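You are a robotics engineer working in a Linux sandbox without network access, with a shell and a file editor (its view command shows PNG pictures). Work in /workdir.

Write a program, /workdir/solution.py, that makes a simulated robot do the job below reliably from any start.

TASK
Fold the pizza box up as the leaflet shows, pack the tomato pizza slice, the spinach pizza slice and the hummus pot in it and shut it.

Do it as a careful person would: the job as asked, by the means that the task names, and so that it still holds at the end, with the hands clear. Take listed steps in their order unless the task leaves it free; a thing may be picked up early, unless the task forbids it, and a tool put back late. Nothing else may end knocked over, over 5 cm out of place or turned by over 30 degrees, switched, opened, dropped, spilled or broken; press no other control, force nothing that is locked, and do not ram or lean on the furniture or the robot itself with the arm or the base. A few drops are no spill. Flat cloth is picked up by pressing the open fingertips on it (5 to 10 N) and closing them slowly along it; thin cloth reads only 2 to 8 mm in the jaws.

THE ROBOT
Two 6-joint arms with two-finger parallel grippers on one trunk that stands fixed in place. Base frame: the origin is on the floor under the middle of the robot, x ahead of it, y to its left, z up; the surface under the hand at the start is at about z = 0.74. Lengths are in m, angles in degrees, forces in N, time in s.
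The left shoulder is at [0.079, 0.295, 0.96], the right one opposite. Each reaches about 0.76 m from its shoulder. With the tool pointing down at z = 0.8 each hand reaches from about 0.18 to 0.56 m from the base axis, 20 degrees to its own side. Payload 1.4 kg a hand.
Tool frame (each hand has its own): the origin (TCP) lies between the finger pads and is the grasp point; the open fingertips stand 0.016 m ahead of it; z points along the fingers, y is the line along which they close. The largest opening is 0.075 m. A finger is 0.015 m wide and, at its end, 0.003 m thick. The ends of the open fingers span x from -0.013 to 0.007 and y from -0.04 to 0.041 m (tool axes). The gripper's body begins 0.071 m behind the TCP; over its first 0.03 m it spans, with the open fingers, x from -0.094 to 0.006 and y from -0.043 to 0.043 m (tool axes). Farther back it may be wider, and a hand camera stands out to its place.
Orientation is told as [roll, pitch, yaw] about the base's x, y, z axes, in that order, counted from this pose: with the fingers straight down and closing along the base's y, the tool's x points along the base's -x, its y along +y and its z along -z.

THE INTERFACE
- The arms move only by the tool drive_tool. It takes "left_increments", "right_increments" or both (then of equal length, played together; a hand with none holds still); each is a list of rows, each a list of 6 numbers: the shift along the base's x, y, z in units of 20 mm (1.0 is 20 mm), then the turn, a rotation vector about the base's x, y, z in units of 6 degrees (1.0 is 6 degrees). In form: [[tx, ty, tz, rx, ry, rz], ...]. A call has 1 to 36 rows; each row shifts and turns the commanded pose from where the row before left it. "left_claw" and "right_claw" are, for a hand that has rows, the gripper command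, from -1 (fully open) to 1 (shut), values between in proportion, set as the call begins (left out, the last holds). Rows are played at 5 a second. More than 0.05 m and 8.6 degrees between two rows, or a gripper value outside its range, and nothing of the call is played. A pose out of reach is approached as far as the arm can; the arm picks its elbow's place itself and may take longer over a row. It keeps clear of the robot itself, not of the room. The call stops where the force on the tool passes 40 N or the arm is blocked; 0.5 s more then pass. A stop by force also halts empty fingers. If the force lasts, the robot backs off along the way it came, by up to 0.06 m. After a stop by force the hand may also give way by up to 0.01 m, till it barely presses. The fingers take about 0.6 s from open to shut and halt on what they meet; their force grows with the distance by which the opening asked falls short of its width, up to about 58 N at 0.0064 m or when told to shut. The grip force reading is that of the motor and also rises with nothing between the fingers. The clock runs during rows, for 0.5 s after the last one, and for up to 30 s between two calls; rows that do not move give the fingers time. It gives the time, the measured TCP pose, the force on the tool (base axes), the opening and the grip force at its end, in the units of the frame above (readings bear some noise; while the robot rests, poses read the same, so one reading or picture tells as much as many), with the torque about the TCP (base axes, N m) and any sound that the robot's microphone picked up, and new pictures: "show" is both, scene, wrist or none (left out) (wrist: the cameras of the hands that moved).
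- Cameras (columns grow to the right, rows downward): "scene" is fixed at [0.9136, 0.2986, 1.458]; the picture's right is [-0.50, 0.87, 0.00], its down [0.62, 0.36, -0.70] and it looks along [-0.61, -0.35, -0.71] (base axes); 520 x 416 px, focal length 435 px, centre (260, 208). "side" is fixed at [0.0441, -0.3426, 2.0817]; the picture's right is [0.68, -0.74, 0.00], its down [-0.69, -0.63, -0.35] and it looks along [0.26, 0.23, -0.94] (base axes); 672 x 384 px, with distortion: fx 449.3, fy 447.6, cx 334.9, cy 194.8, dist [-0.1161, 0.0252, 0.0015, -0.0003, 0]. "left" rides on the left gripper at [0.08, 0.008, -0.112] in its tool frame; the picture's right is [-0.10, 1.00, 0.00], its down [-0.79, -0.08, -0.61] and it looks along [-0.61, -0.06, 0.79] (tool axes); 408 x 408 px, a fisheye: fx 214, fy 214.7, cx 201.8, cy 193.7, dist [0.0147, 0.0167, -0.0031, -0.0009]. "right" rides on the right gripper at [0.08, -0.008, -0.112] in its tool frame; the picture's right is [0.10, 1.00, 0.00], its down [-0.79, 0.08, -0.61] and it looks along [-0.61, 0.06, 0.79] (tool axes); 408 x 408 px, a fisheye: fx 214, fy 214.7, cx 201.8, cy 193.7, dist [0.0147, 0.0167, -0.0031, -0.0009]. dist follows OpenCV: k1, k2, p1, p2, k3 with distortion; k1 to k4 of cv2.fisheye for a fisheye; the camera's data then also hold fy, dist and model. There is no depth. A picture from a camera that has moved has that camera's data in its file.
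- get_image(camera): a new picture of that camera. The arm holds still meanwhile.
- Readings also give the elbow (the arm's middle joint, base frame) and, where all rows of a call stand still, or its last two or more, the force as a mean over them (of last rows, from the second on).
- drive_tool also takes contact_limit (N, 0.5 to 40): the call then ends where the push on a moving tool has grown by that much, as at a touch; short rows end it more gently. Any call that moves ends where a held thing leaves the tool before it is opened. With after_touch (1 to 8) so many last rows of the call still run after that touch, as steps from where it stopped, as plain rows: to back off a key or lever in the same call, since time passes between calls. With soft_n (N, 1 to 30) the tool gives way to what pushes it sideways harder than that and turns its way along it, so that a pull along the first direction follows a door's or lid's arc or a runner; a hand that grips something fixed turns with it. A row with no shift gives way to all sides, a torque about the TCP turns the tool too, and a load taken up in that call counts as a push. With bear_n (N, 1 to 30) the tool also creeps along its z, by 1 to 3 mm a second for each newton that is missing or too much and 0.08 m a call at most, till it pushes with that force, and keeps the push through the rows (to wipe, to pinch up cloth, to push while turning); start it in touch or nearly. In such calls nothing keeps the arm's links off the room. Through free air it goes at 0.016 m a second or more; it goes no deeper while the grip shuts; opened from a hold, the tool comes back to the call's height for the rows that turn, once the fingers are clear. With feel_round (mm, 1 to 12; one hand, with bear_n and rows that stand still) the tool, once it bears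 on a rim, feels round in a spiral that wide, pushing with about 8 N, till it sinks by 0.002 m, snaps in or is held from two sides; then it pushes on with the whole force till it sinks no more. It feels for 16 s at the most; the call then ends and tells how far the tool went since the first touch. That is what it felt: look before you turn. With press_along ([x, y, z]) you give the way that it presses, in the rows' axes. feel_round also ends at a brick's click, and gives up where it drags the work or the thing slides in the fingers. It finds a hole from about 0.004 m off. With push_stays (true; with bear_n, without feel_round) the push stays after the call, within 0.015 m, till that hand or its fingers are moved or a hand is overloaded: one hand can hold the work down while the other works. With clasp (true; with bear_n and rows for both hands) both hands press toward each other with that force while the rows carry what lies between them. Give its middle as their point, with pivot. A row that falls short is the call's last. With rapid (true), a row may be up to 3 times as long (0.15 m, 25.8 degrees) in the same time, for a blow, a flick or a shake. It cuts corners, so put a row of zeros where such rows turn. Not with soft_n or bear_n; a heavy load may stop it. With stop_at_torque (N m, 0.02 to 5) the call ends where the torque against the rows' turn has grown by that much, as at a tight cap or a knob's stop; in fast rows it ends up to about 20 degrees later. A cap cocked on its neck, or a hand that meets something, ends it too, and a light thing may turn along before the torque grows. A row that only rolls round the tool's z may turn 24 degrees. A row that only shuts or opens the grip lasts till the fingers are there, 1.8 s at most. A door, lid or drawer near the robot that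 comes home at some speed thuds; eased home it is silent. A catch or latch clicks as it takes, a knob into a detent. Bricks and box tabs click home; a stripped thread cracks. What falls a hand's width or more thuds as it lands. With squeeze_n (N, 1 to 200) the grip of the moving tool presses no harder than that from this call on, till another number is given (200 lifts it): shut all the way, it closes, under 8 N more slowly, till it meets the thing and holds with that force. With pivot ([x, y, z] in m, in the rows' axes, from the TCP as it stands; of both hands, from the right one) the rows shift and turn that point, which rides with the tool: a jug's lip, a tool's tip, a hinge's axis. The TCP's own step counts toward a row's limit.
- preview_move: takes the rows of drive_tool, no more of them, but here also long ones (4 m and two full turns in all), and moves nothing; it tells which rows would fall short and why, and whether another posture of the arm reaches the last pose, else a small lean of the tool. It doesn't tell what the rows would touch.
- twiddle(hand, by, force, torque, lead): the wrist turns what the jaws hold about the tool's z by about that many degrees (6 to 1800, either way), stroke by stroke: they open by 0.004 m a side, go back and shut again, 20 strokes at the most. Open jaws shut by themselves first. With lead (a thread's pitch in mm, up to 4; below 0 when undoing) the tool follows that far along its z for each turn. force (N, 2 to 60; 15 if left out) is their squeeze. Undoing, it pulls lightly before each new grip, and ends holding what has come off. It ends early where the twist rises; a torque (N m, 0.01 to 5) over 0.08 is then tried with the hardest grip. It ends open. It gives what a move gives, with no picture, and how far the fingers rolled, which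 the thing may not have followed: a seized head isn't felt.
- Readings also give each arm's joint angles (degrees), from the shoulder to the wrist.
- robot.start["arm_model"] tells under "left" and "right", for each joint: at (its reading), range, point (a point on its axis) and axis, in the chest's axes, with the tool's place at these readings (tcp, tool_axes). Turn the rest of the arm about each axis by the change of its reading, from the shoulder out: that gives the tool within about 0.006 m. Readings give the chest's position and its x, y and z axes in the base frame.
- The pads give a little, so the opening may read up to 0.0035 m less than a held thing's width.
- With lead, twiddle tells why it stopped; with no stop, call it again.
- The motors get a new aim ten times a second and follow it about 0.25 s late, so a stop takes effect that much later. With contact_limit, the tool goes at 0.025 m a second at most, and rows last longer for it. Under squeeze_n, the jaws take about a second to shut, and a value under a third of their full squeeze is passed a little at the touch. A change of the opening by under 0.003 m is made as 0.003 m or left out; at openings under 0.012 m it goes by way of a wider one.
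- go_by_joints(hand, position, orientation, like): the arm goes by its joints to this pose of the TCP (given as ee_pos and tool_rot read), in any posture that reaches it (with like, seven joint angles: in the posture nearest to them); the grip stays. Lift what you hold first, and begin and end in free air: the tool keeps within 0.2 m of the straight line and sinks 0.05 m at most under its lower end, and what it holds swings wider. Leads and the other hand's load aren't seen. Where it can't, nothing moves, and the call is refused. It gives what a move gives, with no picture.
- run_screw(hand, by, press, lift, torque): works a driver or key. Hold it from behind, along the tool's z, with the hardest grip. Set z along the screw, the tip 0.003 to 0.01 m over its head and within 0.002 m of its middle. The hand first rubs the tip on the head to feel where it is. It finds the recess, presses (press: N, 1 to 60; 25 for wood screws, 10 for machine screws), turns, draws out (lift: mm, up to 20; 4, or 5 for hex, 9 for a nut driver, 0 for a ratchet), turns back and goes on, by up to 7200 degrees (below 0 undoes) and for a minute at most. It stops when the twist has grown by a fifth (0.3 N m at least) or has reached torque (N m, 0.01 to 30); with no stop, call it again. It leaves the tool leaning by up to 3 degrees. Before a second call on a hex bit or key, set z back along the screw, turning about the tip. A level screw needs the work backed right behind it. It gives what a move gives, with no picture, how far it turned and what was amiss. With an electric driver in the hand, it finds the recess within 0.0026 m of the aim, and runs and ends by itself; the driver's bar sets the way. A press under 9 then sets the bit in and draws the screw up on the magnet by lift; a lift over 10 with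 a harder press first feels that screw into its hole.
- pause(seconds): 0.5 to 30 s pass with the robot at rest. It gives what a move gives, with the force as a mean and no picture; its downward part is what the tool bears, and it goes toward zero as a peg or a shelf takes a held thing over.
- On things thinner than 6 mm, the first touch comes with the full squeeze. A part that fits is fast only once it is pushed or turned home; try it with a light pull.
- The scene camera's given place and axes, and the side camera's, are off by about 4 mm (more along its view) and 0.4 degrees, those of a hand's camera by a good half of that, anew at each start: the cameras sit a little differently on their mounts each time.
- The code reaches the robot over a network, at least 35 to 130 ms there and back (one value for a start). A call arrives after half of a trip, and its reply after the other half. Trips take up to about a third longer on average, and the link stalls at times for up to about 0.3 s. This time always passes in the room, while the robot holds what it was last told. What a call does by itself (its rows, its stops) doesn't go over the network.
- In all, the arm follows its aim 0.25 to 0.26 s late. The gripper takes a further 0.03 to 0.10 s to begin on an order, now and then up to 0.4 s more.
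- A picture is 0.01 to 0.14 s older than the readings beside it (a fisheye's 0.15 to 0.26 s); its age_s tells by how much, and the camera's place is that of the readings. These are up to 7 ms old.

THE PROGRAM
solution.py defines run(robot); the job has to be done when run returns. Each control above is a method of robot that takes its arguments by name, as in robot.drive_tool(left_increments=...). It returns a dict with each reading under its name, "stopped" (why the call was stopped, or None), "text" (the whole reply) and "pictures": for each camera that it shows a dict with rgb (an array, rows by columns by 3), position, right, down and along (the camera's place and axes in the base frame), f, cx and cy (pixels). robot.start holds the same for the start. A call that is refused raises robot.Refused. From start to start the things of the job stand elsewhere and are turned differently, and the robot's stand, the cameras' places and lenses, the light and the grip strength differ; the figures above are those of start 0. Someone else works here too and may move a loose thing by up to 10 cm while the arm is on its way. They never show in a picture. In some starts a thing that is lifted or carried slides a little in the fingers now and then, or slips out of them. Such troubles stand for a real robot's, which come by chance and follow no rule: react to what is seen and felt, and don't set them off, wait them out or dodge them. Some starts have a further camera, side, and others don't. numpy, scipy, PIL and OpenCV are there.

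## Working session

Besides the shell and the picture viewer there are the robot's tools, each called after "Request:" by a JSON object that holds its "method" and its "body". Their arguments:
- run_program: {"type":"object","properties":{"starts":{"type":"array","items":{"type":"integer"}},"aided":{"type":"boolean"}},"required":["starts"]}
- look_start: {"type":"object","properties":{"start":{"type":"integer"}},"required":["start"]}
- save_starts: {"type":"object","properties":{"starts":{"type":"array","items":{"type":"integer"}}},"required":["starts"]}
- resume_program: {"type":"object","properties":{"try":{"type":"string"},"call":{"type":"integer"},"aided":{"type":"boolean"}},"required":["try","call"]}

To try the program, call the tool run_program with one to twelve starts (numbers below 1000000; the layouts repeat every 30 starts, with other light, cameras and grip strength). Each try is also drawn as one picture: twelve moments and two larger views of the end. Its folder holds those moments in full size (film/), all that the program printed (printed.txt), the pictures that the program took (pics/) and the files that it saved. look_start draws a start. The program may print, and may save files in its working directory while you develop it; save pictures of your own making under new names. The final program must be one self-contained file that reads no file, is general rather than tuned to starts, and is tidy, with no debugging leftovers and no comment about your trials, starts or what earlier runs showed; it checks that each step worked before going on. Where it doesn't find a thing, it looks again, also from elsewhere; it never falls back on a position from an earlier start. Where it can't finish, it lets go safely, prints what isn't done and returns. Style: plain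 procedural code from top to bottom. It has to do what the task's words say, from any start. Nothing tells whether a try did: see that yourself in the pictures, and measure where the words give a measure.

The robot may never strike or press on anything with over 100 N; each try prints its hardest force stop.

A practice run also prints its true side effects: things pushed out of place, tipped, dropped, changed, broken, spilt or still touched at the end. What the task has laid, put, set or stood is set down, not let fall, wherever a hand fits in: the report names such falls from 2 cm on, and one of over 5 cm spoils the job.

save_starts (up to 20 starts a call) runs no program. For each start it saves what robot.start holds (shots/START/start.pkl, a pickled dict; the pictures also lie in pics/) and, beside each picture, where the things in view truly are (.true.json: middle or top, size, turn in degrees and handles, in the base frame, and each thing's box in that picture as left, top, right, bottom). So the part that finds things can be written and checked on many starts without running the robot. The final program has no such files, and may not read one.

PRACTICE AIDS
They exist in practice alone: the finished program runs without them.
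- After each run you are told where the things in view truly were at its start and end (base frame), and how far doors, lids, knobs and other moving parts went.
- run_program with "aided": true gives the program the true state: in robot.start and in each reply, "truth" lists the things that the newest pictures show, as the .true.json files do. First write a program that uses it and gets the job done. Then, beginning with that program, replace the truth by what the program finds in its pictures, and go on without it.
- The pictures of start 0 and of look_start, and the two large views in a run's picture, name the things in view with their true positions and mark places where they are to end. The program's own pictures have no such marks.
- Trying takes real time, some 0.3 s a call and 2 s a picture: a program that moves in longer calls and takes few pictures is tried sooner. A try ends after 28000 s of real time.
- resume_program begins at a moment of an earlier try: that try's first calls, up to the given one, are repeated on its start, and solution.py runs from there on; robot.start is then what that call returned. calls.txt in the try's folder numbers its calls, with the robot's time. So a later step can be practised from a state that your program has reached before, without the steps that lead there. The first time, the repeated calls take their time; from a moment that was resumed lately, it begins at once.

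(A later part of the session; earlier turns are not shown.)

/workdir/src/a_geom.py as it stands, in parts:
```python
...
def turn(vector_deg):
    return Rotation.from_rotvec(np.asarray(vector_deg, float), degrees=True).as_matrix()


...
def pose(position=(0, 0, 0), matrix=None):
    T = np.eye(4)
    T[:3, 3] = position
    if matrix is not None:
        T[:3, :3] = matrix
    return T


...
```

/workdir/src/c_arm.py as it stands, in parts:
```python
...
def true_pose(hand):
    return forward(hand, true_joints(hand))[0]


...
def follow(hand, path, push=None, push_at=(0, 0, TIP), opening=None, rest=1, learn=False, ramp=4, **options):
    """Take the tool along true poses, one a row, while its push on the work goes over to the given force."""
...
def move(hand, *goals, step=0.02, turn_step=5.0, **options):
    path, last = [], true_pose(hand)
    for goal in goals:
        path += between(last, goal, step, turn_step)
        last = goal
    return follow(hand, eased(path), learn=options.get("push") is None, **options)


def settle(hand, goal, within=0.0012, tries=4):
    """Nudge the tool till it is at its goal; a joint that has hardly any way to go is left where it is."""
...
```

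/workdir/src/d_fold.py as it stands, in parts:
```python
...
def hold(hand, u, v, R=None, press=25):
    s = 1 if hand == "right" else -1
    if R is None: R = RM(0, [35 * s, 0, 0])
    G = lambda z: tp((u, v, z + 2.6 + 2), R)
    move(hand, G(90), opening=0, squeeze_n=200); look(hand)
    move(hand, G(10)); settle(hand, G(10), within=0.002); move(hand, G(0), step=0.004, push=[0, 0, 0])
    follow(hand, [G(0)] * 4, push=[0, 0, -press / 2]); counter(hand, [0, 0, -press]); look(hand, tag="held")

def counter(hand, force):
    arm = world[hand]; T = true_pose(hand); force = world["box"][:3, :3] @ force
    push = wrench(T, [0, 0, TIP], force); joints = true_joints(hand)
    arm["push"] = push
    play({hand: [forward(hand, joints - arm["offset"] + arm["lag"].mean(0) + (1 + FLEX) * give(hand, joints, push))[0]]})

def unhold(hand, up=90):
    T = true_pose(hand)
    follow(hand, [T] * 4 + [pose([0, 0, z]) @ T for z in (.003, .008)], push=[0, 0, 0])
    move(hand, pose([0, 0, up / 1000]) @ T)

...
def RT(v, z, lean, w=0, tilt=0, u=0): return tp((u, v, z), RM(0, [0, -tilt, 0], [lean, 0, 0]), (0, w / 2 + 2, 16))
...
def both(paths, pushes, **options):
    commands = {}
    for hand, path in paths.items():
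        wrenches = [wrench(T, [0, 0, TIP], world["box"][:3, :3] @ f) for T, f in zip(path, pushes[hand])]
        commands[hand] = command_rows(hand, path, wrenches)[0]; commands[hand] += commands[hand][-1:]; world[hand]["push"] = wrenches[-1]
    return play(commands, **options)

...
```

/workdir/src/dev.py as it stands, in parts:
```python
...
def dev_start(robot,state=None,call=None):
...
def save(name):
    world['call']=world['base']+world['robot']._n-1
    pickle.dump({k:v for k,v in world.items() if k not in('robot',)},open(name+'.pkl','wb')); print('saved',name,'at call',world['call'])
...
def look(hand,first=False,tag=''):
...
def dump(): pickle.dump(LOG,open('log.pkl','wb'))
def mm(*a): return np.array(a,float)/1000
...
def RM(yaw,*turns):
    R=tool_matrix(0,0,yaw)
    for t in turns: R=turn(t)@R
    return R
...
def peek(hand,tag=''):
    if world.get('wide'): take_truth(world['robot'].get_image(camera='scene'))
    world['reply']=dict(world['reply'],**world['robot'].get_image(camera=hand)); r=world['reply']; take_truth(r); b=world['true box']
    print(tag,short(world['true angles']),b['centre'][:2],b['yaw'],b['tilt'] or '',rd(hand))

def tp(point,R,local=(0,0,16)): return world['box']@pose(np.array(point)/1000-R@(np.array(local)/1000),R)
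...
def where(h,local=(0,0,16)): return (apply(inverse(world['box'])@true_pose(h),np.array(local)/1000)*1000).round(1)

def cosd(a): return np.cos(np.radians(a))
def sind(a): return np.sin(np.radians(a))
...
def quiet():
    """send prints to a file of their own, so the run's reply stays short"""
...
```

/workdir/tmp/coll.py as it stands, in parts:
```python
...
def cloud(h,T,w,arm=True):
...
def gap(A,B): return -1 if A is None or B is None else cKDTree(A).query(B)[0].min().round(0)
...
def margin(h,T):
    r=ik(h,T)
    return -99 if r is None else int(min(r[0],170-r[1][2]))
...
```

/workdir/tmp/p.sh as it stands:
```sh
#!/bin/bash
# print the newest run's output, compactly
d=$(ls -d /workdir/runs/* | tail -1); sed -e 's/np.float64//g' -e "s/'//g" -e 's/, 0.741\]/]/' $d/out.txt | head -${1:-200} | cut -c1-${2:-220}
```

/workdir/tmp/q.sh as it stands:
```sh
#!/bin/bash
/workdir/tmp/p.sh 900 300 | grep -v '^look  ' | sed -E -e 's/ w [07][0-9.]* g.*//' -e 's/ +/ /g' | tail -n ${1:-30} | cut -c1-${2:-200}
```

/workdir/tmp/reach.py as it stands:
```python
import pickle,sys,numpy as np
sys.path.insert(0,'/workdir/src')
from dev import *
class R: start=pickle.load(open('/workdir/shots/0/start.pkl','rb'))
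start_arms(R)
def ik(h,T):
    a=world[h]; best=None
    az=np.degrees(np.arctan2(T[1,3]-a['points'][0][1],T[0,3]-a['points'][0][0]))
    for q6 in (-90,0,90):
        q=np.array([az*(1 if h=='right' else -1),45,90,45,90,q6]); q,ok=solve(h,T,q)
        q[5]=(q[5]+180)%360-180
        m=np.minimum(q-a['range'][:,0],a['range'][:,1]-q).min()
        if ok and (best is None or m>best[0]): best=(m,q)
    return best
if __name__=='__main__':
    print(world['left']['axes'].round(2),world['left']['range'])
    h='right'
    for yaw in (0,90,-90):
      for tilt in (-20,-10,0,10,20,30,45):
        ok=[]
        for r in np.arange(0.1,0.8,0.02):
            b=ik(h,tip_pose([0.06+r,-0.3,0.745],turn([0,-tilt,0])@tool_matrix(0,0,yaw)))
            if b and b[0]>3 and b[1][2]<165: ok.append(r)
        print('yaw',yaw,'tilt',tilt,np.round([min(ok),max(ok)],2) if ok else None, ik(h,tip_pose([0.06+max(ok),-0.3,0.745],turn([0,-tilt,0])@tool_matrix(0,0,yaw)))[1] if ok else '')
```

```bash
cd /workdir && cat >> src/d_fold.py <<'E'

def on_lid(b, lam, r, off=1.3):
    t = b + lam
    return np.array([-81.5 - 49.3 * cosd(b) - r * cosd(t) - off * sind(t), 1.3 + 49.3 * sind(b) + r * sind(t) - off * cosd(t)])
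def steps(hand, way, G, at_, n=5, tag=""):
    way = np.array(way, float); B = world["box"][:3, :3]
    for a, b in zip(way, way[1:]):
        rows = [a + (b - a) * f for f in np.linspace(0, 1, n + 1)[1:]]
        follow(hand, [G(*r[:-2]) for r in rows], push=[B @ [0, *r[-2:]] for r in rows], push_at=at_); peek(hand, f"{tag}{b.round()} {where(hand, at_ * 1000)}")
def raise_lid(hand="right"):
    def G(v, z, lean): return RT(v, z, lean, tilt=np.interp(v, [-280, -150], [8, 0]))
    move(hand, G(-333, 73, 28), opening=0, squeeze_n=200); move(hand, G(-327, 49, 28)); look(hand)
    move(hand, G(-315, 5, 28), step=0.01); settle(hand, G(-315, 4, 28), within=0.002)
    way = [(-315, 4, 28, 0, 0), (-293, 4, 28, 1.5, 0), (-283, 55, 28, .3, 1), (-255, 100, 33, .5, .9), (-205, 120, 42, .8, .6), (-170, 105, 44, 1, .3), (-148, 55, 44, 1, .3), (-138, 28, 44, 1, .3)]
    way += [(*on_lid(b, l, 17), 44 - b * 0.15, f * sind(b + l * 0.6), f * cosd(b + l * 0.6)) for b, l, f in ((25, 48, 2), (45, 38, 2.5), (65, 36, 3), (80, 36, 3.5), (93, 36, 4.2))]
    steps(hand, way, G, mm(0, 2, 16))
    follow(hand, [G(*way[-1][:3])] * 10, push=world["box"][:3, :3] @ [0, *way[-1][3:]]); peek(hand, "dwelt")
    steps(hand, [way[-1], (*on_lid(70, 32, 17), 30, 1.5, 0), (*on_lid(40, 32, 17), 36, 0, 0), (-175, 50, 36, 0, 0), (-215, 150, 25, 0, 0)], G, mm(0, 2, 16))
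    look(hand, tag="raised")
E
cat > solution.py <<'E'
import sys; sys.path.insert(0,'/workdir/src')
from d_fold import *
print=quiet()
def run(robot):
    dev_start(robot,'/workdir/runs/056_start28/flap.pkl'); world['strict']=True; world['wide']=True
    L=RM(0,[0,-8,0],[-24,0,0])
    unhold('left',70); hold('left',0,15,L,press=18)
    raise_lid(); unhold('left',110); save('raised')
    dump()
E
```

```text
(no output)
```

Request:
{"method": "resume_program", "body": {"try": "056_start28", "call": 659, "aided": true}}

```text
start 28: the program ran to its end; ended at 993 s after 68 calls; force stops 0; side effects: none; picture: runs/061_start28/film.png
truly, at the start (base frame, m): pizza box middle [0.387, -0.124, 0.741], turned -176.0 degrees; tomato pizza slice middle [0.326, 0.181, 0.748], turned -153.0 degrees; pizza box inside top [0.387, -0.126, 0.743], turned -176.0 degrees; spinach pizza slice middle [0.573, 0.091, 0.748], turned 11.0 degrees; hummus pot middle [0.711, 0.115, 0.75], turned -168.0 degrees; pizza box right side middle [0.271, -0.133, 0.741], turned to 0.0 degrees (shut 90.0, open 0.0); burner body middle [0.463, 0.58, 0.788], turned -90.0 degrees; pizza box right front ear middle [0.263, -0.026, 0.741], turned to -0.0 degrees (shut 90.0, open 0.0); small flame crown middle [0.298, 0.412, 0.75], turned -90.0 degrees; pizza box front wall middle [0.379, -0.018, 0.741], turned to -0.0 degrees (shut 90.0, open 0.0); pizza box wall top middle [0.377, 0.01, 0.741], turned to -0.0 degrees (shut 90.0, open 0.0); pizza box right back ear middle [0.28, -0.238, 0.741], turned to 0.0 degrees (shut 90.0, open 0.0); pizza box back wall middle [0.395, -0.23, 0.741], turned to -0.0 degrees (shut 90.0, open 0.0); pizza box inner wall middle [0.375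, 0.037, 0.741], turned to 0.0 degrees (shut 90.0, open 0.0); enamel ring middle [0.408, 0.377, 0.747], turned -90.0 degrees; small enamel disc middle [0.298, 0.34, 0.747], turned -90.0 degrees
truly, at the end (base frame, m): pizza box middle [0.379, -0.042, 0.741], turned -172.0 degrees; tomato pizza slice middle [0.326, 0.181, 0.748], turned -153.0 degrees; pizza box inside top [0.379, -0.044, 0.743], turned -172.0 degrees; spinach pizza slice middle [0.573, 0.091, 0.748], turned 11.0 degrees; hummus pot middle [0.711, 0.115, 0.75], turned -168.0 degrees; pizza box lid flap middle [0.403, -0.215, 0.925], turned to 42.9 degrees (shut 90.0, open 0.0); pizza box wall top middle [0.368, 0.036, 0.79], turned to 92.2 degrees (shut 90.0, open 0.0); pizza box lid middle [0.4, -0.194, 0.835], turned to 41.0 degrees (shut 90.0, open 0.0); pizza box inner wall middle [0.369, 0.032, 0.766], turned to 86.9 degrees (shut 90.0, open 0.0); pizza box front wall middle [0.368, 0.039, 0.766], turned to 89.4 degrees (shut 90.0, open 0.0); pizza box right front ear middle [0.307, 0.027, 0.766], turned to 89.6 degrees (shut 90.0, open 0.0); pizza box right lid wing middle [0.316, -0.19, 0.845], turned to 103.5 degrees (shut 90.0, open 0.0); pizza box right side middle [0.288, -0.055, 0.766], turned to 89.4 degrees (shut 90.0, open 0.0); pizza box left side middle [0.47, -0.03, 0.766], turned to 89.4 degrees (shut 90.0, open 0.0); pizza box left lid wing middle [0.481, -0.167, 0.845], turned to 97.7 degrees (shut 90.0, open 0.0); pizza box left back ear middle [0.453, -0.111, 0.766], turned to 90.5 degrees (shut 90.0, open 0.0)
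truly, parts that move: pizza box right side turns from 90 (shut) to 0 (open) degrees: 0 at the start, 0 to 90.3 on the way, 89.4 at the end; pizza box right front ear turns from 90 (shut) to 0 (open) degrees: -0 at the start, -0 to 89.6 on the way, 89.6 at the end; pizza box front wall turns from 90 (shut) to 0 (open) degrees: -0 at the start, -0 to 89.4 on the way, 89.4 at the end; pizza box wall top turns from 90 (shut) to 0 (open) degrees: -0 at the start, -0 to 92.3 on the way, 92.2 at the end; pizza box right back ear turns from 90 (shut) to 0 (open) degrees: 0 at the start, 0 to 149.7 on the way, 85.7 at the end; pizza box back wall turns from 90 (shut) to 0 (open) degrees: -0 at the start, -0 to 58 on the way, 27.1 at the end; pizza box inner wall turns from 90 (shut) to 0 (open) degrees: 0 at the start, 0 to 86.9 on the way, 86.9 at the end; pizza box left back ear turns from 90 (shut) to 0 (open) degrees: 81.5 at the start, 81.5 to 90.6 on the way, 90.5 at the end
```

```bash
cd /workdir && tmp/q.sh 40 220
```

```text
look held left 56 / 78 corr [ 2.6 -0.2 -0.1] tips [[1.4, 13.4, 5.3], [1.4, 13.4, 5.3]] {} [0.379, -0.043] -172.0 0 F [1.7, -0.9, 16.5] g 42.8
[-293. 4. 28. 2. 0.] [ 0.3 -293.5 5.3] {flap: 58} [0.379, -0.043] -172.0 
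[-283. 55. 28. 0. 1.] [ 1.2 -283.6 57.2] {back: 7, lid: 6, flap: 55} [0.379, -0.043] -172.0 
[-255. 100. 33. 0. 1.] [ 1.4 -264.1 98.7] {back: 13, lid: 14} [0.379, -0.043] -172.0 
[-205. 120. 42. 1. 1.] [ 4.2 -212.3 128. ] {back: 0, lid: 56, flap: 44} [0.379, -0.043] -172.0 
[-170. 105. 44. 1. 0.] [ -1.9 -161.2 108. ] {lid: 66} [0.379, -0.043] -172.0 
[-148. 55. 44. 1. 0.] [ -1.1 -145.9 57.7] {back: 5, lid: 64, flap: 43} [0.379, -0.043] -172.0 
[-138. 28. 44. 1. 0.] [ -1.3 -135.6 30.1] {lid: 63} [0.379, -0.043] -172.0 
[-132. 38. 40. 2. 1.] [ -0.9 -132.2 35.4] {back: 12, lid: 62} [0.379, -0.043] -172.0 
[-120. 53. 37. 2. 1.] [ -1.9 -123.3 49.1] {back: 24, lid: 63} [0.379, -0.043] -172.0 
[-100. 63. 34. 3. 0.] [ 1.8 -106.9 63. ] {nbe: 86, back: 28, fbe: 88, lid: 83} [0.379, -0.043] -172.0 
[-84. 66. 32. 3. -1.] [ 1.7 -92.1 70.3] {nbe: 128, back: 44, fw: 100, lid: 79} [0.379, -0.043] -172.0 
[-69. 65. 30. 4. -2.] [ 2.2 -75.1 73.3] {nbe: 150, back: 58, fw: 107, lid: 78, nw: 111} [0.379, -0.042] -172.0 
dwelt {} [0.379, -0.042] -172.0 
[-96. 65. 30. 2. 0.] [ 1.7 -92. 71.7] {nbe: 108, back: 46, fw: 106, lid: 76} [0.379, -0.042] -172.0 
[-126. 49. 36. 0. 0.] [ -0. -128.1 49.5] {nbe: 86, back: 32, fbe: 91, lid: 47, nw: 104} [0.379, -0.042] -172.0 
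[-175. 50. 36. 0. 0.] [ 2.1 -179. 50.3] {back: 27, fw: 98, lid: 41} [0.379, -0.042] -172.0 
[-215. 150. 25. 0. 0.] [ 1.4 -215.5 154.1] {} [0.379, -0.042] -172.0 
look raised right 40 / 62 corr [0. 0. 0.] tips [[1.7, -218.3, 153.3], [1.7, -218.3, 153.3]] {} [0.379, -0.042] -172.0 0 F [-0.9, 0.7, -2.2] g 42.8
saved raised at call 727
```

```bash
cd /workdir/tmp && cat > t.py <<'E'
from coll import *
for c in ((0.379,-0.043,8),(0.44,-0.1,0),(0.42,0.0,-8),(0.42,0.0,8),(0.36,-0.1,0)):
  world['box']=pose([c[0],c[1],0.74],turn([0,0,c[2]]))
  A=cloud('left',tp((0,-5,4),RM(0,[0,-8,0],[-28,0,0])),0)
  for tilt in (25,35,45):
    def G(t,l): return tp((-20, -81.5 - 202.7 * cosd(t), 1.3 + 202.7 * sind(t)), RM(0,[0,-tilt,0], [l, 0, 0]), (0, 0, 30))
    print(c,tilt,[(margin('right',G(*a)),float(gap(A,cloud('right',G(*a),3)))) for a in ((0,12),(96,-22),(96,-30),(48,-45),(48,-55),(40,-50))])
E
python3 t.py
```

```text
(0.379, -0.043, 8) 25 [(39, 261.0), (23, 48.0), (16, 31.0), (38, 82.0), (29, 46.0), (34, 70.0)]
(0.379, -0.043, 8) 35 [(27, 262.0), (36, 50.0), (31, 33.0), (37, 96.0), (27, 65.0), (33, 97.0)]
(0.379, -0.043, 8) 45 [(17, 264.0), (45, 55.0), (38, 37.0), (25, 120.0), (25, 99.0), (19, 126.0)]
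(0.44, -0.1, 0) 25 [(46, 261.0), (24, 43.0), (18, 26.0), (39, 83.0), (29, 46.0), (35, 81.0)]
(0.44, -0.1, 0) 35 [(35, 262.0), (39, 46.0), (34, 28.0), (39, 98.0), (29, 67.0), (35, 99.0)]
(0.44, -0.1, 0) 45 [(24, 264.0), (47, 50.0), (40, 32.0), (28, 125.0), (28, 102.0), (23, 126.0)]
(0.42, 0.0, -8) 25 [(22, 261.0), (0, 33.0), (-14, 16.0), (16, 56.0), (5, 36.0), (19, 63.0)]
(0.42, 0.0, -8) 35 [(11, 262.0), (13, 29.0), (1, 3.0), (29, 75.0), (18, 55.0), (30, 82.0)]
(0.42, 0.0, -8) 45 [(2, 264.0), (25, 22.0), (15, 1.0), (28, 99.0), (22, 82.0), (25, 107.0)]
(0.42, 0.0, 8) 25 [(46, 261.0), (16, 43.0), (8, 26.0), (38, 73.0), (29, 40.0), (34, 73.0)]
(0.42, 0.0, 8) 35 [(34, 262.0), (33, 46.0), (26, 28.0), (36, 89.0), (27, 63.0), (33, 91.0)]
(0.42, 0.0, 8) 45 [(24, 264.0), (45, 50.0), (39, 32.0), (36, 117.0), (28, 96.0), (34, 122.0)]
(0.36, -0.1, 0) 25 [(29, 261.0), (22, 47.0), (16, 30.0), (38, 77.0), (29, 41.0), (34, 70.0)]
(0.36, -0.1, 0) 35 [(18, 262.0), (33, 49.0), (27, 32.0), (29, 91.0), (26, 63.0), (23, 92.0)]
(0.36, -0.1, 0) 45 [(9, 264.0), (42, 54.0), (37, 36.0), (16, 117.0), (16, 94.0), (10, 123.0)]
```

```bash
cd /workdir && cat >> src/d_fold.py <<'E'

def raise_back(hand="right", top=97, pull=4):
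    B = world["box"][:3, :3]; at_ = mm(0, 0, 30)
    def G(t, lean, back=0): return tp((-20, -81.5 - 202.7 * cosd(t), 1.3 + 202.7 * sind(t)), RM(0, [0, -30, 0], [lean, 0, 0]), (0, 0, 30 + back))
    def F(t, pull, lift): return B @ (np.array([0, -cosd(t), sind(t)]) * pull + np.array([0, sind(t), cosd(t)]) * lift)
    move(hand, G(0, 15, 80), opening=0.066, squeeze_n=200); look(hand)
    move(hand, G(0, 15, 2), step=0.01); settle(hand, G(0, 15, 1), within=0.002); peek(hand, f"around {where(hand)}")
    follow(hand, [G(0, 15)] * 6, opening=0, squeeze_n=30); peek(hand, f"pinched {where(hand)}")
    way = np.array([(0, 15, pull, 0), (20, 8, pull, .6), (45, -2, pull, .9), (70, -12, pull, 1), (top, -22, pull, 1.2), (top, -22, pull, 1.2), (70, -28, 2, 0), (48, -52, 2, -1), (48, -25, 1, -.5), (48, -5, 0, 0)])
    for a, b in zip(way, way[1:]):
        rows = [a + (b - a) * f for f in np.linspace(0, 1, 10)[1:]]
        follow(hand, [G(*r[:2]) for r in rows], push=[F(r[0], *r[2:]) for r in rows], push_at=at_); peek(hand, f"{b} {where(hand, (0, 0, 30))}")
    follow(hand, [G(48, -5)] * 3, opening=0.06, squeeze_n=200)
    move(hand, G(48, -5, 55)); look(hand, tag="raised")

def LT(v, z, lean): return tp((0, v, z), RM(0, [0, -8, 0], [-lean, 0, 0]), (0, -2, 16))
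def BT(v, z, lean, w): return tp((0, v, z), RM(0, [0, -5, 0], [lean, 0, 0]), (0, -w / 2, 4))
def lower_lid():
    B = world["box"][:3, :3]
    move("left", LT(110, 110, 33), opening=0, squeeze_n=200); move("left", LT(85, 75, 33)); look("left")
    move("left", LT(76.5, 61, 33), step=0.008); settle("left", LT(76.5, 60, 33)); move("left", LT(76.5, 53, 33), step=0.003, push=[0, 0, 0])
    follow("left", [LT(76.5, 54, 33)] * 4, push=B @ [0, -1, -14]); peek("left", f"holding {where('left')}")
    move("right", BT(-262, 215, 15, 0), opening=0, squeeze_n=200); look("right"); move("right", BT(-258, 125, 22, 0))
    way = np.array([(-258, 125, 22, 0, 0, 0), (-205, 90, 33, 0, .7, .3), (-150, 52, 40, 0, 1.2, .3), (-118, 42, 42, 0, 2, 1), (-100, 46, 44, 0, 3.5, .8), (-88, 50, 46, 0, 5, 0), (-84, 50, 48, 20, 5, -1), (-83, 50, 48, 45, 4, -2), (-83, 50, 48, 75, 3, -2), (-83, 50, 41, 75, 1.5, -2.3)])
    for a, b in zip(way, way[1:]):
        rows = [a + (b - a) * f for f in np.linspace(0, 1, 7)[1:]]
        counter("left", [0, -0.7 * b[4], -14])
        follow("right", [BT(*r[:4]) for r in rows], push=[B @ [0, *r[4:]] for r in rows], push_at=mm(0, b[3] / 2, 16), opening=b[3] / 1000)
        peek("right", f"{b} {where('right', (0, b[3] / 2 + 2, 16))} {where('right', (0, -b[3] / 2, 4))}")
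    save("lowered")
E
cat > solution.py <<'E'
import sys; sys.path.insert(0,'/workdir/src')
from d_fold import *
print=quiet()
def run(robot):
    dev_start(robot,'/workdir/runs/056_start28/flap.pkl'); world['strict']=True; world['wide']=True
    L=RM(0,[0,-8,0],[-27,0,0])
    unhold('left',70); hold('left',0,-10,L,press=18)
    raise_back(); unhold('left',110); save('raised')
    lower_lid()
    dump()
E
```

```text
(no output)
```

Request:
{"method": "resume_program", "body": {"try": "056_start28", "call": 659, "aided": true}}

```text
start 28: the program ran to its end; ended at 1034 s after 99 calls; force stops 0; side effects: pz box is still touched; pz box lid is still touched; picture: runs/062_start28/film.png
truly, at the start (base frame, m): pizza box middle [0.387, -0.124, 0.741], turned -176.0 degrees; tomato pizza slice middle [0.326, 0.181, 0.748], turned -153.0 degrees; pizza box inside top [0.387, -0.126, 0.743], turned -176.0 degrees; spinach pizza slice middle [0.573, 0.091, 0.748], turned 11.0 degrees; hummus pot middle [0.711, 0.115, 0.75], turned -168.0 degrees; pizza box right side middle [0.271, -0.133, 0.741], turned to 0.0 degrees (shut 90.0, open 0.0); burner body middle [0.463, 0.58, 0.788], turned -90.0 degrees; pizza box right front ear middle [0.263, -0.026, 0.741], turned to -0.0 degrees (shut 90.0, open 0.0); small flame crown middle [0.298, 0.412, 0.75], turned -90.0 degrees; pizza box front wall middle [0.379, -0.018, 0.741], turned to -0.0 degrees (shut 90.0, open 0.0); pizza box wall top middle [0.377, 0.01, 0.741], turned to -0.0 degrees (shut 90.0, open 0.0); pizza box right back ear middle [0.28, -0.238, 0.741], turned to 0.0 degrees (shut 90.0, open 0.0); pizza box back wall middle [0.395, -0.23, 0.741], turned to -0.0 degrees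 (shut 90.0, open 0.0); pizza box inner wall middle [0.375, 0.037, 0.741], turned to 0.0 degrees (shut 90.0, open 0.0); enamel ring middle [0.408, 0.377, 0.747], turned -90.0 degrees; small enamel disc middle [0.298, 0.34, 0.747], turned -90.0 degrees
truly, at the end (base frame, m): pizza box middle [0.368, 0.05, 0.741], turned -171.0 degrees; tomato pizza slice middle [0.325, 0.188, 0.748], turned -154.0 degrees; pizza box inside top [0.368, 0.049, 0.743], turned -171.0 degrees; spinach pizza slice middle [0.573, 0.091, 0.748], turned 11.0 degrees; hummus pot middle [0.711, 0.115, 0.75], turned -168.0 degrees; pizza box inner wall middle [0.357, 0.124, 0.766], turned to 87.5 degrees (shut 90.0, open 0.0); pizza box right front ear middle [0.294, 0.118, 0.766], turned to 89.6 degrees (shut 90.0, open 0.0); pizza box front wall middle [0.355, 0.131, 0.766], turned to 89.4 degrees (shut 90.0, open 0.0); pizza box lid middle [0.389, -0.079, 0.856], turned to 7.8 degrees (shut 90.0, open 0.0); pizza box wall top middle [0.356, 0.128, 0.79], turned to 91.7 degrees (shut 90.0, open 0.0); pizza box right side middle [0.277, 0.036, 0.766], turned to 89.4 degrees (shut 90.0, open 0.0); pizza box back wall middle [0.383, -0.042, 0.763], turned to 61.8 degrees (shut 90.0, open 0.0); pizza box right lid wing middle [0.304, -0.076, 0.866], turned to 103.4 degrees (shut 90.0, open 0.0); pizza box right back ear middle [0.317, -0.038, 0.766], turned to 87.5 degrees (shut 90.0, open 0.0); pizza box left back ear middle [0.444, -0.018, 0.766], turned to 87.5 degrees (shut 90.0, open 0.0); pizza box left lid wing middle [0.47, -0.05, 0.866], turned to 97.5 degrees (shut 90.0, open 0.0)
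truly, parts that move: pizza box right side turns from 90 (shut) to 0 (open) degrees: 0 at the start, 0 to 90.3 on the way, 89.4 at the end; pizza box right front ear turns from 90 (shut) to 0 (open) degrees: -0 at the start, -0 to 90.8 on the way, 89.6 at the end; pizza box front wall turns from 90 (shut) to 0 (open) degrees: -0 at the start, -0 to 90.5 on the way, 89.4 at the end; pizza box wall top turns from 90 (shut) to 0 (open) degrees: -0 at the start, -0 to 92.3 on the way, 91.7 at the end; pizza box right back ear turns from 90 (shut) to 0 (open) degrees: 0 at the start, 0 to 89.7 on the way, 87.5 at the end; pizza box back wall turns from 90 (shut) to 0 (open) degrees: -0 at the start, -0 to 90.2 on the way, 61.8 at the end; pizza box inner wall turns from 90 (shut) to 0 (open) degrees: 0 at the start, 0 to 87.8 on the way, 87.5 at the end; pizza box left back ear turns from 90 (shut) to 0 (open) degrees: 81.5 at the start, 81.5 to 89.7 on the way, 87.5 at the end
```

```bash
cd /workdir && tmp/q.sh 40 220
```

```text
look held left 96 / 108 corr [1.2 1.2 1.4] tips [[-1.6, -7.1, 6.7], [-1.6, -7.1, 6.7]] {} [0.38, -0.044] -172.0 0 F [0.7, -1.8, 16.6] g 43.1
around [ -27.7 -288.1 15.3] {} [0.38, -0.044] -172.0 w 65.5 g 0.1 F [-5.0, -0.2, 3.3]
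pinched [ -26.3 -290.3 13.6] {flap: 56} [0.38, -0.044] -172.0 w 17.1 g 0.7 F [-0.1, 0.0, -0.1]
[20. 8. 4. 0.6] [ -19.2 -267.9 71.6] {back: 14, lid: 9, flap: 58} [0.38, -0.044] -172.0 w 2.3 g 29.1 F [-0.3, 2.2, -7.1]
[45. -2. 4. 0.9] [ -18.5 -220.3 144.6] {ns: 89, nbe: 85, back: 35, inner: 88, fbe: 85, lid: 14, flap: 42} [0.38, -0.045] -172.0 w 2.3 g 29.1 F [2.0, 0.8, -8.8]
[ 70. -12. 4. 1.] [ -17.7 -146.5 190.7] {nbe: 88, back: 62, fbe: 88, lid: 12, flap: 28} [0.381, -0.045] -171.0 w 2.3 g 29.3 F [-6.9, -4.1, -7.1]
[ 97. -22. 4. 1.2] [-18.7 -54.5 202.6] {nbe: 90, back: 90, fbe: 90, lid: 11, flap: 13} [0.381, -0.045] -171.0 w 2.3 g 29.1 F [-2.8, -9.3, -6.1]
[ 97. -22. 4. 1.2] [-18.6 -54.5 202.8] {} [0.381, -0.045] -171.0 w 2.3 g 29.1 F [-0.8, -1.9, -3.9]
[ 70. -28. 2. 0.] [ -17.1 -148.6 192.1] {nbe: 88, back: 66, fbe: 88, lid: 7, flap: 45} [0.381, -0.045] -171.0 w 2.3 g 29.1 F [3.4, 7.0, 0.1]
[ 48. -52. 2. -1.] [ -17.3 -218.2 151.6] {nbe: 86, back: 43, fbe: 86, lid: 6, flap: 92} [0.381, -0.045] -171.0 w 2.3 g 29.7 F [-0.5, 3.2, 2.8]
[ 48. -25. 1. -0.5] [ -16.9 -216. 151.7] {back: 44, flap: 65} [0.381, -0.045] -172.0 w 2.3 g 29.6 F [5.4, 6.2, -2.4]
[48. -5. 0. 0.] [ -17.4 -214. 152.5] {flap: 45} [0.38, -0.045] -172.0 w 2.3 g 29.3 F [5.6, 3.8, -2.8]
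look raised right 96 / 114 corr [-1.7 -0.7 1.3] tips [[-54.9, -241.8, 217.1], [-54.9, -182.7, 211.1]] {back: 40} [0.38, -0.045] -172.0 0 F [1.0, -1.1, -3.7] g 0.1
saved raised at call 708
holding [-1.2 77.4 53.5] {} [0.381, -0.046] -172.0 
[-205. 90. 33. 0. 0.7 0.3] [ 2.5 -217.9 91.9] [ 1.3 -225.5 101.3] {nfe: 91, front: 90, back: 37, lid: 4, flap: 46} [0.381, -0.045] -171.0 
[-150. 52. 40. 0. 1.2 0.3] [ 0.4 -137. 46.6] [ -0.6 -146.3 54.3] {nfe: 90, front: 89, nbe: 83} [0.368, 0.048] -172.0 
[-118. 42. 42. 0. 2. 1.] [ 0.7 -106.5 48.2] [ -0.4 -116.5 55.1] {back: 31, lid: 10} [0.368, 0.049] -172.0 
[-100. 46. 44. 0. 3.5 0.8] [ 1.7 -82.6 68.4] [ 0.6 -93.1 74.5] {nbe: 84, lid: 18} [0.368, 0.049] -171.0 
[-88. 50. 46. 0. 5. 0.] [ 2.5 -64.8 82. ] [ 1.4 -75.7 87.3] {back: 34, lid: 20} [0.368, 0.05] -171.0 
[-84. 50. 48. 20. 5. -1.] [ -3.2 -45.8 69.6] [ -3.8 -68.9 59.8] {nbe: 86, back: 46, lid: 7} [0.368, 0.051] -171.0 w 20.0 g 0.1 F [4.7, -1.6, -1.6]
[-83. 50. 48. 45. 4. -2.] [ -4.7 -35.2 73.6] [ -5.2 -75.3 46.3] {back: 50} [0.368, 0.051] -171.0 w 44.9 g 0.1 F [6.0, -2.2, -3.0]
[-83. 50. 48. 75. 3. -2.] [ -4.8 -20.3 89.3] [ -5.8 -81.6 41.2] {nbe: 88, back: 62, fbe: 88} [0.368, 0.05] -171.0 
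[-83. 50. 41. 75. 1.5 -2.3] [ -1.1 -18.4 84.2] [ -2.3 -85.1 43.9] {} [0.368, 0.05] -171.0 
saved lowered at call 758
```

```bash
cd /workdir && python3 - <<'E'
s=open('src/d_fold.py').read()
old=s[s.index('    move("right", BT(-262, 215, 15, 0)'):s.index('(-100, 46, 44, 0, 3.5, .8)')]
new='''    move("right", BT(-275, 215, 15, 0), opening=0, squeeze_n=200); look("right"); move("right", BT(-270, 140, 20, 0), BT(-252, 97, 26, 0))
    way = np.array([(-252, 97, 26, 0, 0, 0), (-222, 140, 33, 0, .4, .4), (-175, 173, 38, 0, .6, .3), (-125, 190, 40, 0, .7, .1), (-118, 120, 40, 0, 1, -.5), (-113, 55, 42, 0, 2, -.5), '''
s=s.replace(old,new); open('src/d_fold.py','w').write(s)
E
cat > solution.py <<'E'
import sys; sys.path.insert(0,'/workdir/src')
from d_fold import *
print=quiet()
def run(robot):
    dev_start(robot,'/workdir/runs/062_start28/raised.pkl'); world['strict']=True; world['wide']=True
    lower_lid()
    dump()
E
```

```text
(no output)
```

Request:
{"method": "resume_program", "body": {"try": "062_start28", "call": 708, "aided": true}}

```text
start 28: the program ran to its end; ended at 1043 s after 59 calls; force stops 0; side effects: pz box roll is still touched; pz box back is still touched; picture: runs/063_start28/film.png
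truly, at the start (base frame, m): pizza box middle [0.387, -0.124, 0.741], turned -176.0 degrees; tomato pizza slice middle [0.326, 0.181, 0.748], turned -153.0 degrees; pizza box inside top [0.387, -0.126, 0.743], turned -176.0 degrees; spinach pizza slice middle [0.573, 0.091, 0.748], turned 11.0 degrees; hummus pot middle [0.711, 0.115, 0.75], turned -168.0 degrees; pizza box right side middle [0.271, -0.133, 0.741], turned to 0.0 degrees (shut 90.0, open 0.0); burner body middle [0.463, 0.58, 0.788], turned -90.0 degrees; pizza box right front ear middle [0.263, -0.026, 0.741], turned to -0.0 degrees (shut 90.0, open 0.0); small flame crown middle [0.298, 0.412, 0.75], turned -90.0 degrees; pizza box front wall middle [0.379, -0.018, 0.741], turned to -0.0 degrees (shut 90.0, open 0.0); pizza box wall top middle [0.377, 0.01, 0.741], turned to -0.0 degrees (shut 90.0, open 0.0); pizza box right back ear middle [0.28, -0.238, 0.741], turned to 0.0 degrees (shut 90.0, open 0.0); pizza box back wall middle [0.395, -0.23, 0.741], turned to -0.0 degrees (shut 90.0, open 0.0); pizza box inner wall middle [0.375, 0.037, 0.741], turned to 0.0 degrees (shut 90.0, open 0.0); enamel ring middle [0.408, 0.377, 0.747], turned -90.0 degrees; small enamel disc middle [0.298, 0.34, 0.747], turned -90.0 degrees
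truly, at the end (base frame, m): pizza box middle [0.382, -0.021, 0.78], turned -168.0 degrees; tomato pizza slice middle [0.326, 0.181, 0.748], turned -153.0 degrees; pizza box inside top [0.382, -0.022, 0.782], turned -168.0 degrees; spinach pizza slice middle [0.573, 0.091, 0.748], turned 11.0 degrees; hummus pot middle [0.711, 0.115, 0.75], turned -168.0 degrees; pizza box wall top middle [0.363, 0.069, 0.785], turned to 93.5 degrees (shut 90.0, open 0.0); pizza box inner wall middle [0.366, 0.054, 0.766], turned to 85.7 degrees (shut 90.0, open 0.0); pizza box front wall middle [0.364, 0.06, 0.763], turned to 89.4 degrees (shut 90.0, open 0.0); pizza box back wall middle [0.395, -0.08, 0.841], turned to 90.5 degrees (shut 90.0, open 0.0); pizza box right back ear middle [0.331, -0.09, 0.839], turned to 90.6 degrees (shut 90.0, open 0.0); pizza box left back ear middle [0.457, -0.063, 0.839], turned to 90.6 degrees (shut 90.0, open 0.0); pizza box right side middle [0.29, -0.029, 0.802], turned to 89.6 degrees (shut 90.0, open 0.0); pizza box left side middle [0.469, 0.01, 0.802], turned to 89.6 degrees (shut 90.0, open 0.0); pizza box lid middle [0.383, -0.027, 0.927], turned to 3.6 degrees (shut 90.0, open 0.0); pizza box right lid wing middle [0.299, -0.028, 0.919], turned to 103.4 degrees (shut 90.0, open 0.0); pizza box left lid wing middle [0.462, 0.008, 0.919], turned to 97.5 degrees (shut 90.0, open 0.0)
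truly, parts that move: pizza box right side turns from 90 (shut) to 0 (open) degrees: 0 at the start, 0 to 90.3 on the way, 89.6 at the end; pizza box right front ear turns from 90 (shut) to 0 (open) degrees: -0 at the start, -0 to 90.9 on the way, 90.9 at the end; pizza box front wall turns from 90 (shut) to 0 (open) degrees: -0 at the start, -0 to 90.6 on the way, 89.4 at the end; pizza box wall top turns from 90 (shut) to 0 (open) degrees: -0 at the start, -0 to 93.5 on the way, 93.5 at the end; pizza box right back ear turns from 90 (shut) to 0 (open) degrees: 0 at the start, 0 to 90.6 on the way, 90.6 at the end; pizza box back wall turns from 90 (shut) to 0 (open) degrees: -0 at the start, -0 to 90.5 on the way, 90.5 at the end; pizza box inner wall turns from 90 (shut) to 0 (open) degrees: 0 at the start, 0 to 87.8 on the way, 85.7 at the end; pizza box left back ear turns from 90 (shut) to 0 (open) degrees: 81.5 at the start, 81.5 to 90.6 on the way, 90.6 at the end
```

```bash
cd /workdir && tmp/q.sh 40 220
```

```text
holding [-0.9 78.1 53.3] {} [0.381, -0.046] -172.0 
[-222. 140. 33. 0. 0.4 0.4] [ 1.5 -212.3 131.6] [ 0.5 -220.6 140.5] {back: 43} [0.381, -0.046] -172.0 
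[-175. 173. 38. 0. 0.6 0.3] [ -1.3 -164.3 163.9] [ -2.2 -173.3 172. ] {back: 58, lid: 5} [0.381, -0.046] -172.0 
[-125. 190. 40. 0. 0.7 0.1] [ 1.5 -114.6 181.6] [ 0.5 -123.8 189.5] {back: 73, lid: 7} [0.381, -0.046] -172.0 
[-118. 120. 40. 0. 1. -0.5] [ -0.4 -107.5 112. ] [ -1.4 -116.7 119.9] {nbe: 88, back: 71, fbe: 88} [0.381, -0.046] -172.0 
[-113. 55. 42. 0. 2. -0.5] [ -1.8 -100.8 49.3] [ -2.8 -110.4 56.7] {back: 65, lid: 5} [0.381, -0.046] -172.0 
[-100. 46. 44. 0. 3.5 0.8] [ -0.9 -86.3 42.9] [ -1.8 -96.2 49.9] {back: 78, lid: 4} [0.381, -0.046] -172.0 
[-88. 50. 46. 0. 5. 0.] [ -0.6 -77.2 43.8] [ -1.5 -87.2 50.7] {nbe: 90, back: 90, fbe: 90} [0.381, -0.046] -172.0 
[-84. 50. 48. 20. 5. -1.] [ 0.2 -73.7 48.2] [ -0.8 -97.7 40.9] {nfe: 91, front: 91} [0.381, -0.043] -171.0 2 w 19.4 g 0.1 F [6.9, -10.8, -3.3]
[-83. 50. 48. 45. 4. -2.] [ 3.7 -67.1 55.9] [ 1.9 -109.8 33.1] {} [0.382, -0.039] -170.0 4 w 44.7 g 0.1 F [6.7, -12.6, -3.4]
[-83. 50. 48. 75. 3. -2.] [ 6.7 -52.1 79.1] [ 3.8 -117.6 37. ] {top: 92, inner: 87} [0.383, -0.031] -169.0 13
[-83. 50. 41. 75. 1.5 -2.3] [ 9.4 -31.6 105. ] [ 7.2 -97.2 63.1] {front: 89, top: 94, inner: 86} [0.382, -0.021] -168.0 29
saved lowered at call 767
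```

```bash
cd /workdir && python3 - <<'E'
s=open('src/d_fold.py').read()
s=s[:s.index('def LT(v, z, lean): return tp((0, v, z), RM(0, [0, -8')]
s+='''def LT(v, z, lean): return tp((0, v, z), RM(0, [0, -8, 0], [-lean, 0, 0]), (0, -2, 16))
def FT(v, z, lean, w): return tp((0, v, z), RM(0, [lean, 0, 0]), (0, w / 2 + 2, 16))
def lower_lid():
    B = world["box"][:3, :3]
    move("left", LT(110, 110, 33), opening=0, squeeze_n=200); move("left", LT(85, 75, 33)); look("left")
    move("left", LT(75, 61, 33), step=0.008); settle("left", LT(75, 60, 33)); move("left", LT(75, 53, 33), step=0.003, push=[0, 0, 0])
    follow("left", [LT(75, 54, 33)] * 4, push=B @ [0, -1, -15]); peek("left", f"holding {where('left')}")
    move("right", FT(-272, 205, 15, 0), opening=0, squeeze_n=200); look("right"); move("right", FT(-265, 130, 20, 0), FT(-246, 87, 26, 0))
    way = [(-246, 87, 26, 0, 0, 0), (-214, 131, 33, 0, .3, .3), (-166, 164, 38, 0, .4, .2), (-122, 181, 40, 0, .5, .1), (*on_lid(70, 7, 70), 42, 0, .8, -.5), (*on_lid(72, 7, 70), 45, 75, 1, 0)]
    way += [(*on_lid(90, l, 70), lean, 75, 2.3 * cosd(l + 10), -2.3 * sind(l + 10)) for l, lean in ((14, 46), (30, 46), (45, 44), (56, 42))]
    way = np.array(way)
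    for a, b in zip(way, way[1:]):
        rows = [a + (b - a) * f for f in np.linspace(0, 1, 7)[1:]]
        counter("left", [0, -1 - b[4], -15])
        follow("right", [FT(*r[:4]) for r in rows], push=[B @ [0, *r[4:]] for r in rows], push_at=mm(0, b[3] / 2, 16), opening=b[3] / 1000)
        peek("right", f"{b.round()} {where('right', (0, b[3] / 2 + 2, 16))} {where('right', (0, -b[3] / 2, 16))}")
    save("lowered")

def tuck():
    B = world["box"][:3, :3]
    def RG(beta, r=78): return FT(*on_lid(90, 90 - beta, r), beta + 10, 75)
    def st(tag): peek("left", f"{tag} L {where('left', (0, -2, 16))} {(B.T @ world['left']['push'][:3]).round(1)} R {where('right', (0, 39.5, 16))} {where('right', (0, -37.5, 16))}")
    follow("right", [RG(34, r) for r in (72, 74, 76, 78)], push=B @ [0, 2, -1.8], push_at=mm(0, 37.5, 16)); st("rear")
    follow("right", [RG(34)] * 2, push=B @ [0, 1, -1.8], push_at=mm(0, 37.5, 16))
    follow("left", [true_pose("left")] * 3); move("left", LT(90, 62, 33), LT(125, 70, 20), step=0.01); st("left off")
    follow("right", [RG(b) for b in np.linspace(34, 19, 7)[1:]], push=B @ [0, 0.6, -2], push_at=mm(0, 37.5, 16)); st("19")
    look("left"); save("ready")
def tuck2():
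    B = world["box"][:3, :3]
    def RG(beta, r=78): return FT(*on_lid(90, 90 - beta, r), beta + 10, 75)
    def st(tag): peek("left", f"{tag} L {where('left', (0, -2, 16))} {(B.T @ world['left']['push'][:3]).round(1)} R {where('right', (0, 39.5, 16))} {where('right', (0, -37.5, 16))}")
    way = np.array([(125, 70, 19, 0, 0), (103, 68, 19, 0, 0), (92, 68, 19, 1.5, 0), (82, 70, 19, 3, .3), (74, 72, 19, 4.5, .6), (68, 73, 19, 5.5, .7), (68, 73, 19, 5.5, .7), (69, 64, 15.5, 5.5, .7), (70, 57, 12.5, 5.5, .7), (70, 57, 9, 4, 1.5), (85, 62, 8, 0, 2)])
    extra = 0
    for a, b in zip(way, way[1:]):
        rows = [a + (b - a) * f for f in (.25, .5, .75, 1)]
        both({"left": [LT(r[0], r[1], 20) for r in rows], "right": [RG(r[2]) for r in rows]},
             {"left": [np.array([0, -r[3] - extra * (r[3] > 0), 0]) for r in rows], "right": [np.array([0, r[3] + extra * (r[3] > 0) + 0.3, -2 - r[4]]) for r in rows]})
        e = where("left", (0, -2, 16))[1] - b[0] - (where("right", (0, 39.5, 16))[1] - on_lid(90, 90 - b[2], 78)[0])
        if b[3] > 0: extra = float(np.clip(extra + e * 0.1, -2, 3))
        st(f"{b} e {e:.1f}")
    save("tucked")
    move("left", LT(110, 110, 20))
    for beta, f in ((5, 5), (2, 7), (0, 8)):
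        follow("right", [RG(beta)] * 4, push=B @ [0, 0.5, -f], push_at=mm(0, 37.5, 16)); st(f"press {f}")
    follow("right", [RG(0)] * 3); move("right", pose(B @ [0, -0.008, 0.004]) @ RG(0), pose([0, 0, 0.09]) @ RG(0), step=0.01); st("off")
    world["robot"].pause(seconds=10); st("later")
'''
open('src/d_fold.py','w').write(s)
E
cat > solution.py <<'E'
import sys; sys.path.insert(0,'/workdir/src')
from d_fold import *
print=quiet()
def run(robot):
    dev_start(robot,'/workdir/runs/062_start28/raised.pkl'); world['strict']=True; world['wide']=True
    lower_lid(); tuck(); tuck2()
    dump()
E
```

```text
(no output)
```

Request:
{"method": "resume_program", "body": {"try": "062_start28", "call": 708, "aided": true}}

```text
start 28: the program ran to its end; ended at 1087 s after 106 calls; force stops 0; side effects: pz box lid is still touched; picture: runs/064_start28/film.png
truly, at the start (base frame, m): pizza box middle [0.387, -0.124, 0.741], turned -176.0 degrees; tomato pizza slice middle [0.326, 0.181, 0.748], turned -153.0 degrees; pizza box inside top [0.387, -0.126, 0.743], turned -176.0 degrees; spinach pizza slice middle [0.573, 0.091, 0.748], turned 11.0 degrees; hummus pot middle [0.711, 0.115, 0.75], turned -168.0 degrees; pizza box right side middle [0.271, -0.133, 0.741], turned to 0.0 degrees (shut 90.0, open 0.0); burner body middle [0.463, 0.58, 0.788], turned -90.0 degrees; pizza box right front ear middle [0.263, -0.026, 0.741], turned to -0.0 degrees (shut 90.0, open 0.0); small flame crown middle [0.298, 0.412, 0.75], turned -90.0 degrees; pizza box front wall middle [0.379, -0.018, 0.741], turned to -0.0 degrees (shut 90.0, open 0.0); pizza box wall top middle [0.377, 0.01, 0.741], turned to -0.0 degrees (shut 90.0, open 0.0);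 pizza box right back ear middle [0.28, -0.238, 0.741], turned to 0.0 degrees (shut 90.0, open 0.0); pizza box back wall middle [0.395, -0.23, 0.741], turned to -0.0 degrees (shut 90.0, open 0.0); pizza box inner wall middle [0.375, 0.037, 0.741], turned to 0.0 degrees (shut 90.0, open 0.0); enamel ring middle [0.408, 0.377, 0.747], turned -90.0 degrees; small enamel disc middle [0.298, 0.34, 0.747], turned -90.0 degrees
truly, at the end (base frame, m): pizza box middle [0.326, 0.133, 0.78], turned -171.0 degrees; tomato pizza slice middle [0.311, 0.272, 0.748], turned -169.0 degrees; pizza box inside top [0.326, 0.132, 0.782], turned -171.0 degrees; spinach pizza slice middle [0.573, 0.091, 0.748], turned 11.0 degrees; hummus pot middle [0.711, 0.115, 0.75], turned -168.0 degrees; pizza box back wall middle [0.335, 0.063, 0.843], turned to 65.4 degrees (shut 90.0, open 0.0); pizza box left back ear middle [0.397, 0.085, 0.84], turned to 87.8 degrees (shut 90.0, open 0.0); pizza box lid middle [0.332, 0.076, 0.943], turned to 6.0 degrees (shut 90.0, open 0.0); pizza box wall top middle [0.312, 0.224, 0.787], turned to 91.8 degrees (shut 90.0, open 0.0); pizza box inner wall middle [0.314, 0.21, 0.767], turned to 87.3 degrees (shut 90.0, open 0.0); pizza box left side middle [0.414, 0.158, 0.803], turned to 89.4 degrees (shut 90.0, open 0.0); pizza box right back ear middle [0.27, 0.065, 0.838], turned to 87.8 degrees (shut 90.0, open 0.0); pizza box front wall middle [0.313, 0.216, 0.764], turned to 89.4 degrees (shut 90.0, open 0.0); pizza box left lid wing middle [0.413, 0.107, 0.944], turned to 97.5 degrees (shut 90.0, open 0.0); pizza box right side middle [0.233, 0.131, 0.801], turned to 89.4 degrees (shut 90.0, open 0.0); pizza box right front ear middle [0.252,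 0.204, 0.765], turned to 89.6 degrees (shut 90.0, open 0.0)
truly, parts that move: pizza box right side turns from 90 (shut) to 0 (open) degrees: 0 at the start, 0 to 89.4 on the way, 89.4 at the end; pizza box right front ear turns from 90 (shut) to 0 (open) degrees: -0 at the start, -0 to 89.6 on the way, 89.6 at the end; pizza box front wall turns from 90 (shut) to 0 (open) degrees: -0 at the start, -0 to 89.4 on the way, 89.4 at the end; pizza box wall top turns from 90 (shut) to 0 (open) degrees: -0 at the start, -0 to 91.9 on the way, 91.8 at the end; pizza box right back ear turns from 90 (shut) to 0 (open) degrees: 0 at the start, 0 to 90.1 on the way, 87.8 at the end; pizza box back wall turns from 90 (shut) to 0 (open) degrees: -0 at the start, -0 to 90.5 on the way, 65.4 at the end; pizza box inner wall turns from 90 (shut) to 0 (open) degrees: 0 at the start, 0 to 87.8 on the way, 87.3 at the end; pizza box lid flap turns from 90 (shut) to 0 (open) degrees: 44.8 at the start, 44.7 to 44.8 on the way, 44.7 at the end
```

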